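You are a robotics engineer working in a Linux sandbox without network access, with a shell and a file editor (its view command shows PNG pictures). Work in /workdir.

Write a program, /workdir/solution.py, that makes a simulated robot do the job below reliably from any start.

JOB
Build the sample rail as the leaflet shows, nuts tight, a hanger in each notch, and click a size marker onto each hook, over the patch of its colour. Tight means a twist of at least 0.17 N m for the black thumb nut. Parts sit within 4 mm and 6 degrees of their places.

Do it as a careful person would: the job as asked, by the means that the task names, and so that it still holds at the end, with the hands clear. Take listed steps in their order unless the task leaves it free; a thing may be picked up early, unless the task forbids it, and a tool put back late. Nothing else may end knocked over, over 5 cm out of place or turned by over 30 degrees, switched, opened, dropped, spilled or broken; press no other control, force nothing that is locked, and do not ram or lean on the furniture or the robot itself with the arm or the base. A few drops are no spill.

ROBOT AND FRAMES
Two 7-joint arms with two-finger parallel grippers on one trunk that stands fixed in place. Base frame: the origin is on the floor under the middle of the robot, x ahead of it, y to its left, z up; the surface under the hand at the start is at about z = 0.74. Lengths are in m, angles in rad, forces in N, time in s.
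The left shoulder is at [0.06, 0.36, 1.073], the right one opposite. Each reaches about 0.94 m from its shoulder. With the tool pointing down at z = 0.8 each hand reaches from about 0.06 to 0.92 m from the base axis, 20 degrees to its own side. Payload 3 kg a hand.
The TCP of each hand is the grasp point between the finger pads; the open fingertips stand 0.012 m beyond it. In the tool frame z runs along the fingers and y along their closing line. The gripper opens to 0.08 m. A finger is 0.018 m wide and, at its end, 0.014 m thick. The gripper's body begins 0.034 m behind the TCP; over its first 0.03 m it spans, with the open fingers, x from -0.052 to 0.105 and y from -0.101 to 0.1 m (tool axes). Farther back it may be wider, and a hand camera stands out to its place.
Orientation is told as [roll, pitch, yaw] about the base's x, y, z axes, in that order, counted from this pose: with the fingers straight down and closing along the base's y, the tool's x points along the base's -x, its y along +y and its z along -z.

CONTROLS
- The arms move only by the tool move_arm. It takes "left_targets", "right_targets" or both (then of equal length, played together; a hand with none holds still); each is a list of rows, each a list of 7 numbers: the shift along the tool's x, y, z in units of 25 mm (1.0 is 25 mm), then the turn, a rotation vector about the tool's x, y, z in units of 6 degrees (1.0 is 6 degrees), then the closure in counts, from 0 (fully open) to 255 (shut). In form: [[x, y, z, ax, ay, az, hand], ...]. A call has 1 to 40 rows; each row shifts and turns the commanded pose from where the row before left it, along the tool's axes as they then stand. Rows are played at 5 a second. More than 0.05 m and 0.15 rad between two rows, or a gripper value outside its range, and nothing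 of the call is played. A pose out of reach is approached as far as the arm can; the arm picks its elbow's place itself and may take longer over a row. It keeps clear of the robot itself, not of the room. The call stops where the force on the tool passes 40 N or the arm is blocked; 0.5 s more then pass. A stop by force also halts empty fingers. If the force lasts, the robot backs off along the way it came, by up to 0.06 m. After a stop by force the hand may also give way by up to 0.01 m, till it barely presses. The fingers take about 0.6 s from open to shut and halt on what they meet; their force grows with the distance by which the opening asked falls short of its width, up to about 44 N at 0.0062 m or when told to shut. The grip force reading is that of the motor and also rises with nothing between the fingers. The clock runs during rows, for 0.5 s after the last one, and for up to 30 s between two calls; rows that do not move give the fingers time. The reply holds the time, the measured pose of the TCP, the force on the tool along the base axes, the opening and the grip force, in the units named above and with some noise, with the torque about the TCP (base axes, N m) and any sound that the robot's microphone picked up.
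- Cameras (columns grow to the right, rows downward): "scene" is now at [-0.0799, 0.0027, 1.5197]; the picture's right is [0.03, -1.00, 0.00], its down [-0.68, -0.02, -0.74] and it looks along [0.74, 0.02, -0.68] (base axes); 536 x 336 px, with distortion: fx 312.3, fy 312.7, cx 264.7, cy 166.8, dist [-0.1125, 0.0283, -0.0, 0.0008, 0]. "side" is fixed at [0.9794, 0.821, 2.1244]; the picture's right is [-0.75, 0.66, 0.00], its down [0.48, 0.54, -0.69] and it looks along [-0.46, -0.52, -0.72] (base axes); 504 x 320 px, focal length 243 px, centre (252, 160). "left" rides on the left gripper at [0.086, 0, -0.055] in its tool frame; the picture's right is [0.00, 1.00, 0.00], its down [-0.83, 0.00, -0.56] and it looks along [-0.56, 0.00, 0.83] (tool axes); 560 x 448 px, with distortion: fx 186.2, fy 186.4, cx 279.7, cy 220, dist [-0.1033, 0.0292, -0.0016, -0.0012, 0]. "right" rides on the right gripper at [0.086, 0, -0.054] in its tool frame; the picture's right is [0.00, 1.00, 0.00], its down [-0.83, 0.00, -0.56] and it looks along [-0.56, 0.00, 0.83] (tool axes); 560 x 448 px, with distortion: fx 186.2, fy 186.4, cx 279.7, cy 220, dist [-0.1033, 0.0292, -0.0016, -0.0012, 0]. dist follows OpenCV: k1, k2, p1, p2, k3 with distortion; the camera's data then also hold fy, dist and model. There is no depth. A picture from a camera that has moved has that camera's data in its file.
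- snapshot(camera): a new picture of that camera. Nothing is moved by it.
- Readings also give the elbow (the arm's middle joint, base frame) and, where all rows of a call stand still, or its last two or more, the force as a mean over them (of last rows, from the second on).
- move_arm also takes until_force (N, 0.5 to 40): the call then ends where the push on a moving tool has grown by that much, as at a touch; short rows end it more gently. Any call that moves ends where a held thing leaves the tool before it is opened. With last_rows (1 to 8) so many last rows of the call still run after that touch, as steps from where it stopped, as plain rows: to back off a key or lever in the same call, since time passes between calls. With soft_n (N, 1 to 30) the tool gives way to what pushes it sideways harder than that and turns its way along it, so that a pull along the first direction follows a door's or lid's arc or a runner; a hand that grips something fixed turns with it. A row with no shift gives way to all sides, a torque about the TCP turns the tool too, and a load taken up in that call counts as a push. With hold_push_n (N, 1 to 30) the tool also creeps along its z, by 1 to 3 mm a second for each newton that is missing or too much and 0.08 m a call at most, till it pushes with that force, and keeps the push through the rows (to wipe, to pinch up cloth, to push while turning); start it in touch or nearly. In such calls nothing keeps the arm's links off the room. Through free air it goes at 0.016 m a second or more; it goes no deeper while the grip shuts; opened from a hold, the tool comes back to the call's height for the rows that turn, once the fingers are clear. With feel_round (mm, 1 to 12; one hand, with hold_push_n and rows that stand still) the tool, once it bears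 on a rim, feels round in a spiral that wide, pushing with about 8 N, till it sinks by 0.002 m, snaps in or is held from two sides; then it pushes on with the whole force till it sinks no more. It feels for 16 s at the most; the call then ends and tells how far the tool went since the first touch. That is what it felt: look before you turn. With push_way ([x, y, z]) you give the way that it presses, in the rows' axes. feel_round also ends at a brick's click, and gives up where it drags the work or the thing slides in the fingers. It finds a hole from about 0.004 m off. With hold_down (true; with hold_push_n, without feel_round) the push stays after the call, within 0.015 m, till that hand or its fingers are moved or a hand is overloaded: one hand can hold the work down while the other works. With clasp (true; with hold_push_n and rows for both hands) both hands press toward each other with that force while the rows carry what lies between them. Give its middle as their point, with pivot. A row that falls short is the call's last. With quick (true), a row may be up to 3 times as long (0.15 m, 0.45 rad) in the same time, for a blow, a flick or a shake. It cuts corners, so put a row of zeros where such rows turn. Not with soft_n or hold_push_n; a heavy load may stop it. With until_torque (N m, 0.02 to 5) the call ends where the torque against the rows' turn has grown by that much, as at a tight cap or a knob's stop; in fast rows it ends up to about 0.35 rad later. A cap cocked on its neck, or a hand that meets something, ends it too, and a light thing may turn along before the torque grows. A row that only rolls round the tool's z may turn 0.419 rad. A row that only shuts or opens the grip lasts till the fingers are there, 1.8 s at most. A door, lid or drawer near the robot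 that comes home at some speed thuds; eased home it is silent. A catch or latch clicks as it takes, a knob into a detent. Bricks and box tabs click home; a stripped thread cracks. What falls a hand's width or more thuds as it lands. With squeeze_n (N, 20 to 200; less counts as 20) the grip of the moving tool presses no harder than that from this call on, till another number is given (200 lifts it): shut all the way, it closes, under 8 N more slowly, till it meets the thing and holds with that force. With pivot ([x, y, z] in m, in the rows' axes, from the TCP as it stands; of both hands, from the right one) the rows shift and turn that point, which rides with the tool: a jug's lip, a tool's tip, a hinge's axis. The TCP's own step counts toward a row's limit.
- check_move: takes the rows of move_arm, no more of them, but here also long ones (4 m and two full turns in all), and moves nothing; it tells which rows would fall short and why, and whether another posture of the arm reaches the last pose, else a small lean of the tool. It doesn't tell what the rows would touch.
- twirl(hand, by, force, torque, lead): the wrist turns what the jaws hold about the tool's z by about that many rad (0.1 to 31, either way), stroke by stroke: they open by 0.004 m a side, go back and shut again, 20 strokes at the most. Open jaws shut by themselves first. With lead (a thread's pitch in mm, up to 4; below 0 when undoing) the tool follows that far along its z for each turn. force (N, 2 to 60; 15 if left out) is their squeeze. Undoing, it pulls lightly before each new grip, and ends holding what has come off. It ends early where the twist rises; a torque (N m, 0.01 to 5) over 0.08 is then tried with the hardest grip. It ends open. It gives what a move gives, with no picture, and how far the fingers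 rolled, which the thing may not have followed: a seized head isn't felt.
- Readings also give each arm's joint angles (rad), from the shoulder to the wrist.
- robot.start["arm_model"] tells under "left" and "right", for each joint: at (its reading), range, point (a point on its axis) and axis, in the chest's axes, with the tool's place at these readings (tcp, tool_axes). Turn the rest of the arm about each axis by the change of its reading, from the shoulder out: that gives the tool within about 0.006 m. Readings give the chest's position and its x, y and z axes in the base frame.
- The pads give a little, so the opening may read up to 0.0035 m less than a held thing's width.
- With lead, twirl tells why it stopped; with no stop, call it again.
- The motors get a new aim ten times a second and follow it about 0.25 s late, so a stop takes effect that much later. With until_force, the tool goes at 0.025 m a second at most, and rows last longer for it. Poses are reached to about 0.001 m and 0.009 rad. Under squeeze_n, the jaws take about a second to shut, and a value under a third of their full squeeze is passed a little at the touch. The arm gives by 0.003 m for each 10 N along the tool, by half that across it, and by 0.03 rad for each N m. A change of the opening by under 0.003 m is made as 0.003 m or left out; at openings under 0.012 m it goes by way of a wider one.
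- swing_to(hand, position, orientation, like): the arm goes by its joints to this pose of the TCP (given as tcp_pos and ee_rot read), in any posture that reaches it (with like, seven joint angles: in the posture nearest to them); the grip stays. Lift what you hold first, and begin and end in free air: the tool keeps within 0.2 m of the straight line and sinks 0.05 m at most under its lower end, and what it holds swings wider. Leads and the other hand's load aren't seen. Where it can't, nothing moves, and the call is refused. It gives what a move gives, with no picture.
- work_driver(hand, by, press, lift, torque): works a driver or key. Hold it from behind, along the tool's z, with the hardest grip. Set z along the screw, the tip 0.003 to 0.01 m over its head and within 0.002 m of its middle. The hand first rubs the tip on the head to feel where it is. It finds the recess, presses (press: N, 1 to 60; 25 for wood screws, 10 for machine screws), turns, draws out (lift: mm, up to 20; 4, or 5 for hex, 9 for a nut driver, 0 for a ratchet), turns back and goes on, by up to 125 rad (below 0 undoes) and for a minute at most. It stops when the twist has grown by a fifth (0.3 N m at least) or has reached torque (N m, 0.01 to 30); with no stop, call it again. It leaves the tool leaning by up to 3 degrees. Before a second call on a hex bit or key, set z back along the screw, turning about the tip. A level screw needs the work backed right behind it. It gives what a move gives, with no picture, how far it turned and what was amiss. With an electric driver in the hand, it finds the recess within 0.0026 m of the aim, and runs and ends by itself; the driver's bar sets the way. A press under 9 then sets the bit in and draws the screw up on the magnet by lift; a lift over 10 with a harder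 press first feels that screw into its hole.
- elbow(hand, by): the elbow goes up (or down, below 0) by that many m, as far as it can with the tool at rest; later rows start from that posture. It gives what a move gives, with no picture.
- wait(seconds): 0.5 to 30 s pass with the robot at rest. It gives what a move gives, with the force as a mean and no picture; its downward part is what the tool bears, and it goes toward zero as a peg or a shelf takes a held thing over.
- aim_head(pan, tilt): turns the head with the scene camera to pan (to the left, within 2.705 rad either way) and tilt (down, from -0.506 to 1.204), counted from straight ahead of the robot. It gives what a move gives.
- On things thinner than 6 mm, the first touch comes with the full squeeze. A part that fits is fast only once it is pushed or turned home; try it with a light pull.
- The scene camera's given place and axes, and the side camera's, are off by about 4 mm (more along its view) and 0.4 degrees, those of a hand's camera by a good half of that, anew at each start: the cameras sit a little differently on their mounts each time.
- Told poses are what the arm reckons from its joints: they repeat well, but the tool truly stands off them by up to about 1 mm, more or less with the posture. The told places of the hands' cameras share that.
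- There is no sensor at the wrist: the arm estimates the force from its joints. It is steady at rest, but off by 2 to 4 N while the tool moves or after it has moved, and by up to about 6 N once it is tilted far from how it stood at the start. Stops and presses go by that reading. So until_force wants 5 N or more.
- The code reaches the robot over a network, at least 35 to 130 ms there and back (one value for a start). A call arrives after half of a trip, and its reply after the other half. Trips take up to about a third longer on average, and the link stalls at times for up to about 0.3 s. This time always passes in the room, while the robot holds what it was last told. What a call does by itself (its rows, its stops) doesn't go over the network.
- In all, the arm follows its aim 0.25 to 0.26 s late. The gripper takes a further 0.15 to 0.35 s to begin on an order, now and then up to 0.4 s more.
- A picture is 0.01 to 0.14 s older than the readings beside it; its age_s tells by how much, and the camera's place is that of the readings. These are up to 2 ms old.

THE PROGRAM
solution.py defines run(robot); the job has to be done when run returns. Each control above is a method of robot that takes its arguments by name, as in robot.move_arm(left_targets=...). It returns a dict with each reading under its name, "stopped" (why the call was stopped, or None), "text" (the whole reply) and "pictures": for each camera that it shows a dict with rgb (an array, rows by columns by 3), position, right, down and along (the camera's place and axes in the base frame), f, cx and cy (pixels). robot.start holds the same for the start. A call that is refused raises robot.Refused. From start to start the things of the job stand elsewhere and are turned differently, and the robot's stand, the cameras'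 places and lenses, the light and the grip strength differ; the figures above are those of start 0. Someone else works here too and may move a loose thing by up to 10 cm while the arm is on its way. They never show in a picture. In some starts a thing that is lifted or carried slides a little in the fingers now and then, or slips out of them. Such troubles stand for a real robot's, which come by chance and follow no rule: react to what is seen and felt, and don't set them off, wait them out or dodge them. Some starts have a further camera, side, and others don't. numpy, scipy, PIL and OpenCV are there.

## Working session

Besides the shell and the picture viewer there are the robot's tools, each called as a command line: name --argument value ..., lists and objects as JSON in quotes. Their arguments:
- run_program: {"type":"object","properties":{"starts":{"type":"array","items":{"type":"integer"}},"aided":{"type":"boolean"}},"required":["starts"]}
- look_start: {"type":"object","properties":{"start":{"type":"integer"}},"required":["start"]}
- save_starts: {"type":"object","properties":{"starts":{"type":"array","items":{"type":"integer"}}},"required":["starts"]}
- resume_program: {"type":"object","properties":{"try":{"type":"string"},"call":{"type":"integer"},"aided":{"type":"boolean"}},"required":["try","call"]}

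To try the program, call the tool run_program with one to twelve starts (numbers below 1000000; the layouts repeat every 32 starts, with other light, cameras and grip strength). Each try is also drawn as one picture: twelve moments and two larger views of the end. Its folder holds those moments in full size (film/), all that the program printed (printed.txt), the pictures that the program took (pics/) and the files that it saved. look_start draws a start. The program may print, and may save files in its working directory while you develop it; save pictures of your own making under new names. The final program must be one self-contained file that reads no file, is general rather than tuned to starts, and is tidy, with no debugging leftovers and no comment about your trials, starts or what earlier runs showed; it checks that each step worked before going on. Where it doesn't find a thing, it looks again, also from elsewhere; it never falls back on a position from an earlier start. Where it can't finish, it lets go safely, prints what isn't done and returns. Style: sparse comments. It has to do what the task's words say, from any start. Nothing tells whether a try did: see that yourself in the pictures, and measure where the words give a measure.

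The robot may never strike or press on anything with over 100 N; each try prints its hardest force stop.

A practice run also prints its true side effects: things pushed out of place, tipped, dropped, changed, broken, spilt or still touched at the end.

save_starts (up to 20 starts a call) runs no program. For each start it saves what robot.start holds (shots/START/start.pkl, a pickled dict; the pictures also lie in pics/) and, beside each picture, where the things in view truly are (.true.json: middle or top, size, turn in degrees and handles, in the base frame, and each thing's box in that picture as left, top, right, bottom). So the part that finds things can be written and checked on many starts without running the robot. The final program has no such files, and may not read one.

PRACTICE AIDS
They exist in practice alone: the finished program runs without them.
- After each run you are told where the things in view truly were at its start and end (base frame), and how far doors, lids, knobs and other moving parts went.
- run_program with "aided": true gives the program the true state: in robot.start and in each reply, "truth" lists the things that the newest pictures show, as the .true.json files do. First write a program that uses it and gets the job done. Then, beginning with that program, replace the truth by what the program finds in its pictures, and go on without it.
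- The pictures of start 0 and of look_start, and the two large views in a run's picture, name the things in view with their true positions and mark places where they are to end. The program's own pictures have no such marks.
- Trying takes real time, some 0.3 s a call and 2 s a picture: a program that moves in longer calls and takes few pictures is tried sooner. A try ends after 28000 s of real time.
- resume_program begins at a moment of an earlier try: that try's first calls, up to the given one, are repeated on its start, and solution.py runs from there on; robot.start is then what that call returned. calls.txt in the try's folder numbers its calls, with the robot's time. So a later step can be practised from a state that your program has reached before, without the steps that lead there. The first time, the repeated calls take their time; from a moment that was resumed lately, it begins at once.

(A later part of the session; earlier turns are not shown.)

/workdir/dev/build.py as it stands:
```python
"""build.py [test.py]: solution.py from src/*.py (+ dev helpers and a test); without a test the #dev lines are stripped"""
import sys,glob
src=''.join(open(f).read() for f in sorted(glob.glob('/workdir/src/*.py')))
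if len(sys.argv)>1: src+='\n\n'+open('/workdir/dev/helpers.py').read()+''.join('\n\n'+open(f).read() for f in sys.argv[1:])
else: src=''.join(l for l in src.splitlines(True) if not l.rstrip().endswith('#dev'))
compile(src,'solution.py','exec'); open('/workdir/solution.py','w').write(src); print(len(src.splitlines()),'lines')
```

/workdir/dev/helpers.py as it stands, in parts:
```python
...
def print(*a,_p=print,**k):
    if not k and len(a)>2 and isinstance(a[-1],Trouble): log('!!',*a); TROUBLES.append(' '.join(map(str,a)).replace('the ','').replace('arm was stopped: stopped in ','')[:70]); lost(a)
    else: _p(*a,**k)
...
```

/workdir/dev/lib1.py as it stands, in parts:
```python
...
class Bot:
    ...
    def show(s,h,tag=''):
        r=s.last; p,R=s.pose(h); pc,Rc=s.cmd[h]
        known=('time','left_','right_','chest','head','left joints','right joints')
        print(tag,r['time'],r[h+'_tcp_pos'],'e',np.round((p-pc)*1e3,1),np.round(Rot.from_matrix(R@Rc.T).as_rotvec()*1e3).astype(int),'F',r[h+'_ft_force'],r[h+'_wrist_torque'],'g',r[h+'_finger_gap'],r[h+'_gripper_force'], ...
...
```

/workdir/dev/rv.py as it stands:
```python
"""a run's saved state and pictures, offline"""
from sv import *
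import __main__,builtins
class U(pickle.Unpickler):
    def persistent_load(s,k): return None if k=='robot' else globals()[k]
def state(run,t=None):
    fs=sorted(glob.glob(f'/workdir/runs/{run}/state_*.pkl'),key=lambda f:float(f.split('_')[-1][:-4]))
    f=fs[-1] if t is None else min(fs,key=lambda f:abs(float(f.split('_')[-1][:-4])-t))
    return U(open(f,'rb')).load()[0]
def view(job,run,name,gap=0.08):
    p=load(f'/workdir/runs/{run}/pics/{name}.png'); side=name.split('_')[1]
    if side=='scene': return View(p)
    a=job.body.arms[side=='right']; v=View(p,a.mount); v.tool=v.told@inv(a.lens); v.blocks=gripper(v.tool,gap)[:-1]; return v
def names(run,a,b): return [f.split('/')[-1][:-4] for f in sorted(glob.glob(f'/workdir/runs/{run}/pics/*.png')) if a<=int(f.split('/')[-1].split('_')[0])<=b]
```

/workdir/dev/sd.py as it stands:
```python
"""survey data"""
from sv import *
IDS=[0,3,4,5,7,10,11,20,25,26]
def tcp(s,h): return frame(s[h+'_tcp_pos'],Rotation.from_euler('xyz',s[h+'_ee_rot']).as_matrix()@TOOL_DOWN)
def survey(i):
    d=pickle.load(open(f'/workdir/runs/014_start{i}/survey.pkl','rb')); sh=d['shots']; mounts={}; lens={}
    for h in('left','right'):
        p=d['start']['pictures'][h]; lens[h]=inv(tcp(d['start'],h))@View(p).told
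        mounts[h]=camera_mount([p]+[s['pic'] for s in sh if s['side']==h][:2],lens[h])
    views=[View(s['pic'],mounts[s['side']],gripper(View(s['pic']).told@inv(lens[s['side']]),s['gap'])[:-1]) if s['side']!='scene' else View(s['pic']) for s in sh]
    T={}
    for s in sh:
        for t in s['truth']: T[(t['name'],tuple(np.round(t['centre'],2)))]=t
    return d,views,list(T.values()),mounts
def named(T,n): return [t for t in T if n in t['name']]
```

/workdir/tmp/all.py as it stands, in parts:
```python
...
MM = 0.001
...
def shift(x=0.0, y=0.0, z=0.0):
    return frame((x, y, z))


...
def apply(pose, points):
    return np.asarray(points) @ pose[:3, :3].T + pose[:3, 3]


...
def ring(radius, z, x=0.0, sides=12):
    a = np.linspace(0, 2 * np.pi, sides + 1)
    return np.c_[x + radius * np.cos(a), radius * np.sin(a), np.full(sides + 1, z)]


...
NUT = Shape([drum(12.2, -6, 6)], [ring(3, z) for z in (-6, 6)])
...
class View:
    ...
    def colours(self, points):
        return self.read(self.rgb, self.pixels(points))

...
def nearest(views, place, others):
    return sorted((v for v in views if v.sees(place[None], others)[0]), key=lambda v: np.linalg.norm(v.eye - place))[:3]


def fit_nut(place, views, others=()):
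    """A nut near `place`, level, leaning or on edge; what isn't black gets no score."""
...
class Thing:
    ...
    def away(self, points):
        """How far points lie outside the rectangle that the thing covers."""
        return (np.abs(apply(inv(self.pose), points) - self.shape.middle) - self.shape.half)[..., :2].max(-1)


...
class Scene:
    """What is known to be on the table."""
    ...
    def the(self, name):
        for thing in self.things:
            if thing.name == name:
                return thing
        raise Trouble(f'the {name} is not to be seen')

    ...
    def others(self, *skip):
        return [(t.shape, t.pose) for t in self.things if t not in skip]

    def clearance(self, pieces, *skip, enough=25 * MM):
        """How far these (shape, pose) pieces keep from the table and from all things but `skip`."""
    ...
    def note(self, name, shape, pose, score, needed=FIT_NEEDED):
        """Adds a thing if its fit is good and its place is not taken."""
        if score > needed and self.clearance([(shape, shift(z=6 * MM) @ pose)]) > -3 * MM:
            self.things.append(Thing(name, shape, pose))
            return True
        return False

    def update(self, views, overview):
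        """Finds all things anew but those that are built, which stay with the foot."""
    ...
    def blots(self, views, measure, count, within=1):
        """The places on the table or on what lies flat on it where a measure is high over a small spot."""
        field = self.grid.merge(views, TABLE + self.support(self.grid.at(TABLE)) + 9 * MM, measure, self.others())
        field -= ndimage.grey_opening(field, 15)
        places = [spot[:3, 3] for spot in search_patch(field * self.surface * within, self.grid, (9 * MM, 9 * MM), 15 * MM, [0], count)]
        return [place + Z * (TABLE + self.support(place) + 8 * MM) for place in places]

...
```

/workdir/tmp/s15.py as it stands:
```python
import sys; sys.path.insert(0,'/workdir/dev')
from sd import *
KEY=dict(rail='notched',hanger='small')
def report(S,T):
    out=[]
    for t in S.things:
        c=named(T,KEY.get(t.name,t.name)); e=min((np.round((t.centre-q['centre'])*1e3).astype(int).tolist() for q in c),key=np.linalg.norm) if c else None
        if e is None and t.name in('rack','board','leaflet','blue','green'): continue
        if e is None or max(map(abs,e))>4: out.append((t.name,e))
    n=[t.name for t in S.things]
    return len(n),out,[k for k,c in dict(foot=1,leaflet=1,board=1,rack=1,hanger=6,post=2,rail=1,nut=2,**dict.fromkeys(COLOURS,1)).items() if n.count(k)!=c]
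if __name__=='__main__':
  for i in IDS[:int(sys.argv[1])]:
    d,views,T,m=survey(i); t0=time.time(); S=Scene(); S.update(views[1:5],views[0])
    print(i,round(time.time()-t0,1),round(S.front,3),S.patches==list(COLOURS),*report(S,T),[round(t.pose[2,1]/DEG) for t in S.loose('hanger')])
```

View /workdir/tmp/a.png

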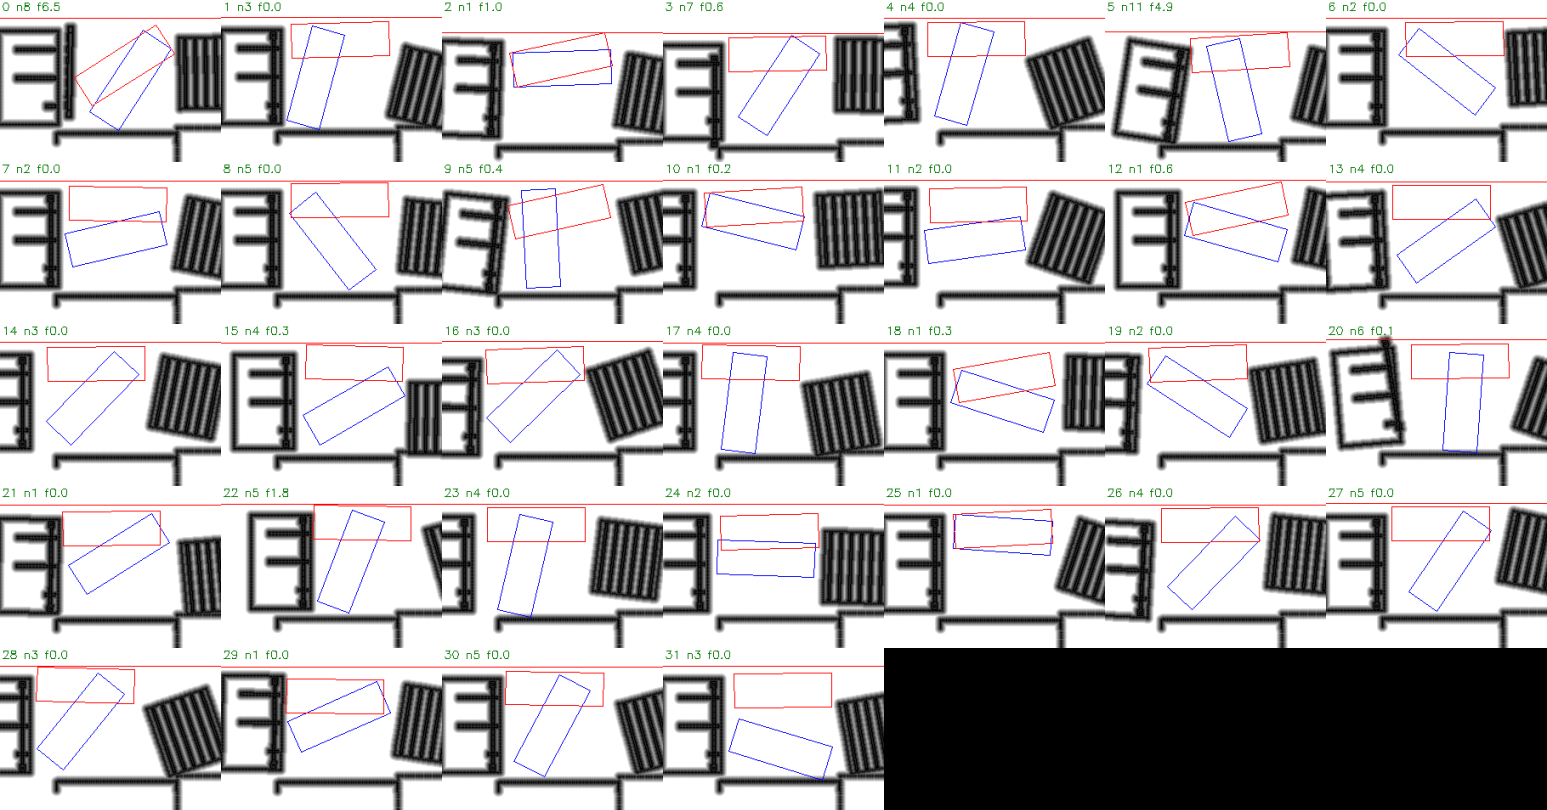

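```bash
cd /workdir && cat > tmp/r1.py <<'E'
import sys; sys.path.insert(0,'/workdir/dev')
from rv import *
run='018_start98'; job=state(run); S=job.scene
N=[n for n in names(run,213,237)]
V=[view(job,run,n) for n in N if 'scene' not in n]
S.things=[t for t in S.things if not(t.name=='nut' and not t.built)]
for vs in (V[:4],V):
    for p in S.blots(vs,dark_field,6):
        pose,sc=fit_nut(p,nearest(vs,p,S.others()),S.others()); print(np.round(p*1e3),round(sc,2),show(pose))
E
python tmp/r1.py; python tmp/s15.py 10
```

```text
[ 864. -141.  748.] 0.55 [ 862.7 -143.1  741.9] [-19.8  -4.    0.1]
[ 738. -123.  758.] 0.16 [ 738.5 -123.4  756.4] [19.3  0.2  0. ]
[666. 195. 758.] 0.21 [673.9 190.8 757.7] [ -0.  -18.5   0. ]
[621.  63. 758.] 0.19 [621.   62.7 757.8] [-2.  -3.6  0.1]
[762. -90. 758.] 0.17 [760.8 -90.1 759. ] [-2.5 19.6 -0.8]
[615. 171. 758.] 0.11 [619.3 171.2 759.6] [-0.5  0.1 -0. ]
[ 738. -123.  758.] 0.0 [ 738.7 -129.5  757. ] [90.   0.  18.7]
[ 864. -141.  748.] 0.63 [ 863.8 -144.3  741.9] [  5.7 -22.   -2. ]
[615. 171. 758.] 0.14 [621.1 172.4 762. ] [-1.2 18.9 -0.4]
[618.  63. 758.] 0.28 [616.4  61.3 752.8] [ 90.    0.  109.5]
[666. 195. 758.] 0.16 [662.8 202.6 753.9] [-3.5 15.8 -1. ]
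[ 762. -114.  758.] 0.31 [ 766.2 -121.3  757.1] [90.   0.  21.7]
0 19.0 0.546 True 22 [('clutter', None)] [] [0, 0, 0, 0, 0, 0]
3 14.6 0.598 True 22 [('clutter', None)] [] [0, 0, 0, 0, 0, 0]
4 13.9 0.547 True 22 [('clutter', None), ('nut', [-279, 315, -1])] [] [0, 1, 1, 1, 0, 0]
5 14.6 0.596 True 22 [('clutter', None)] [] [1, 1, 1, 1, 1, 1]
7 14.4 0.549 True 22 [('clutter', None), ('hanger', [-2, -5, 0]), ('red', [-2, -2, 5])] [] [0, 0, 0, 0, 5, 0]
10 14.6 0.546 True 22 [('clutter', None)] [] [0, 0, 0, 0, 0, -1]
11 13.8 0.546 True 22 [('clutter', None), ('yellow', [0, 0, -5]), ('orange', [0, 3, 5])] [] [0, 0, 0, 0, 0, 0]
20 13.8 0.547 True 22 [('clutter', None)] [] [1, 0, 0, 0, 1, 1]
25 14.1 0.547 True 22 [('clutter', None)] [] [1, 0, 0, 4, 1, 1]
26 14.9 0.547 True 22 [('clutter', None)] [] [0, 0, 0, 0, 0, 0]
```

```bash
cd /workdir
cat > tmp/r2.py <<'E'
import sys; sys.path.insert(0,'/workdir/dev')
from sd import *
for i in IDS:
    d,views,T,m=survey(i); S=Scene(); S.update(views[1:5],views[0]); vs=views[1:5]
    S.things=[t for t in S.things if t.name!='nut']; o=[]
    for p in S.blots(vs,dark_field,6):
        V=nearest(vs,p,S.others()); pose,sc=fit_nut(p,V,S.others())
        body = apply(pose, ring(8, 0) * MM)[None]; sh=np.median([np.median(v.colours(body).max(2)) / np.median(v.rgb) for v in V] or 1)
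        e=min(np.linalg.norm(p-q['centre']) for q in named(T,'nut'))
        o.append(f"{'*'*(e<.012)}{sc:.2f}/{sh:.2f}/{'p' if S.the('foot').away(p)<0.01 else ''}{'E'*(abs(pose[2,2])<.5)}")
    print(i,*o)
E
python tmp/r2.py
```

```text
Traceback (most recent call last):
  File "/workdir/tmp/r2.py", line 10, in <module>
    o.append(f"{'*'*(e<.012)}{sc:.2f}/{sh:.2f}/{'p' if S.the('foot').away(p)<0.01 else ''}{'E'*(abs(pose[2,2])<.5)}")
                ~~~^^~~~~~~~
TypeError: can't multiply sequence by non-int of type 'numpy.bool'
```

```bash
cd /workdir && sed -i "s/'\*'\*(e<.012)/'*'*int(e<.012)/; s/'E'\*(abs(pose\[2,2\])<.5)/'E'*int(abs(pose[2,2])<.5)/" tmp/r2.py && python tmp/r2.py
```

```text
0 *0.63/0.33/ *0.61/0.36/ 0.26/0.32/E 0.40/0.44/E 0.16/0.34/p 0.26/0.60/
3 *0.57/0.28/ *0.66/0.36/ 0.00/0.16/p 0.21/0.37/p 0.00/0.71/p 0.31/0.38/p
4 0.18/0.23/p *0.51/0.39/ *0.55/0.44/ 0.00/0.27/p 0.33/0.45/pE 0.15/0.35/p
5 *0.60/0.33/ *0.61/0.32/ 0.24/0.31/p 0.22/0.40/p 0.30/0.54/E 0.28/0.45/pE
7 *0.60/0.36/ *0.68/0.34/ 0.31/0.53/p 0.20/0.39/p 0.21/0.32/pE 0.21/0.36/p
10 *0.54/0.35/ *0.54/0.37/ 0.32/0.43/p 0.24/0.37/p 0.30/0.45/p 0.11/0.36/p
11 *0.53/0.40/ *0.55/0.36/ 0.18/0.39/p 0.32/0.45/p 0.17/0.36/p 0.25/0.29/pE
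20 *0.65/0.34/ *0.62/0.33/ 0.26/0.39/p 0.26/0.48/p 0.25/0.45/p 0.34/0.25/
25 *0.65/0.35/ *0.65/0.33/ 0.26/0.35/p 0.23/0.40/p 0.31/0.40/p 0.23/0.43/p
26 *0.61/0.35/ *0.62/0.38/ 0.24/0.38/p 0.16/0.39/p 0.24/0.23/p 0.00/0.66/E
```

```bash
cd /workdir && cat > tmp/r3.py <<'E'
import sys; sys.path.insert(0,'/workdir/dev')
from sd import *
d,views,T,m=survey(4); S=Scene(); S.update(views[1:5],views[0]); vs=views[1:5]
S.things=[t for t in S.things if t.name!='nut']
print([(np.round(np.array(q['centre'])*1e3),q['tilt']) for q in named(T,'nut')])
for p in S.blots(vs,dark_field,6)[:3]:
    V=nearest(vs,p,S.others()); pose,sc=fit_nut(p,V,S.others()); print(show(pose),sc,S.clearance([(NUT,shift(z=6*MM)@pose)]),len(V))
E
python tmp/r3.py
```

```text
[(array([ 867., -333.,  754.]), 0), (array([ 830., -489.,  748.]), 21)]
[ 878.1 -156.3  759.1] [ -1.8 -18.4   0.6] 0.17611719481513952 -0.009605083058425102 2
[ 866.8 -333.4  751.6] [ -0.6 -18.5   0.2] 0.5080666849172066 0.0001583943802760529 3
[ 828.9 -488.5  743.6] [ 1.5 -4.7 -0.1] 0.5509230670854456 -0.003086078749157062 3
```

```bash
cd /workdir && sed -i 's/shift(z=6 \* MM) @ pose)\]) > -3 \* MM:/shift(z=6 * MM) @ pose)]) > -4.5 * MM:/; s/self.note(.nut., NUT, pose, score, 0.3)/self.note('"'nut'"', NUT, pose, score)/' src/40_scene.py && grep -n "self.note('nut'\|4.5 \* MM" src/40_scene.py && python dev/build.py tests/all.py && python dev/smoke.py 40 | tail -12
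```

```text
79:        if score > needed and self.clearance([(shape, shift(z=6 * MM) @ pose)]) > -4.5 * MM:
179:                self.note('nut', NUT, pose, score)
1766 lines
    raise Trouble(f'{name} was refused: {refusal}') from refusal
<run_path>.Trouble: move_arm was refused: enough

    old=getattr(cls,name); setattr(cls,name,lambda self,*a,**k:f(old,self,*a,**k))
                                                               ~^^^^^^^^^^^^^^^^^
  File "/workdir/solution.py", line 1656, in _
    r=old(self,name,**k); CALLS[0]+=1; PICS[0]+=name=='snapshot'
  File "/workdir/solution.py", line 696, in call
    raise Trouble(f'{name} was refused: {refusal}') from refusal
<run_path>.Trouble: move_arm was refused: enough
```

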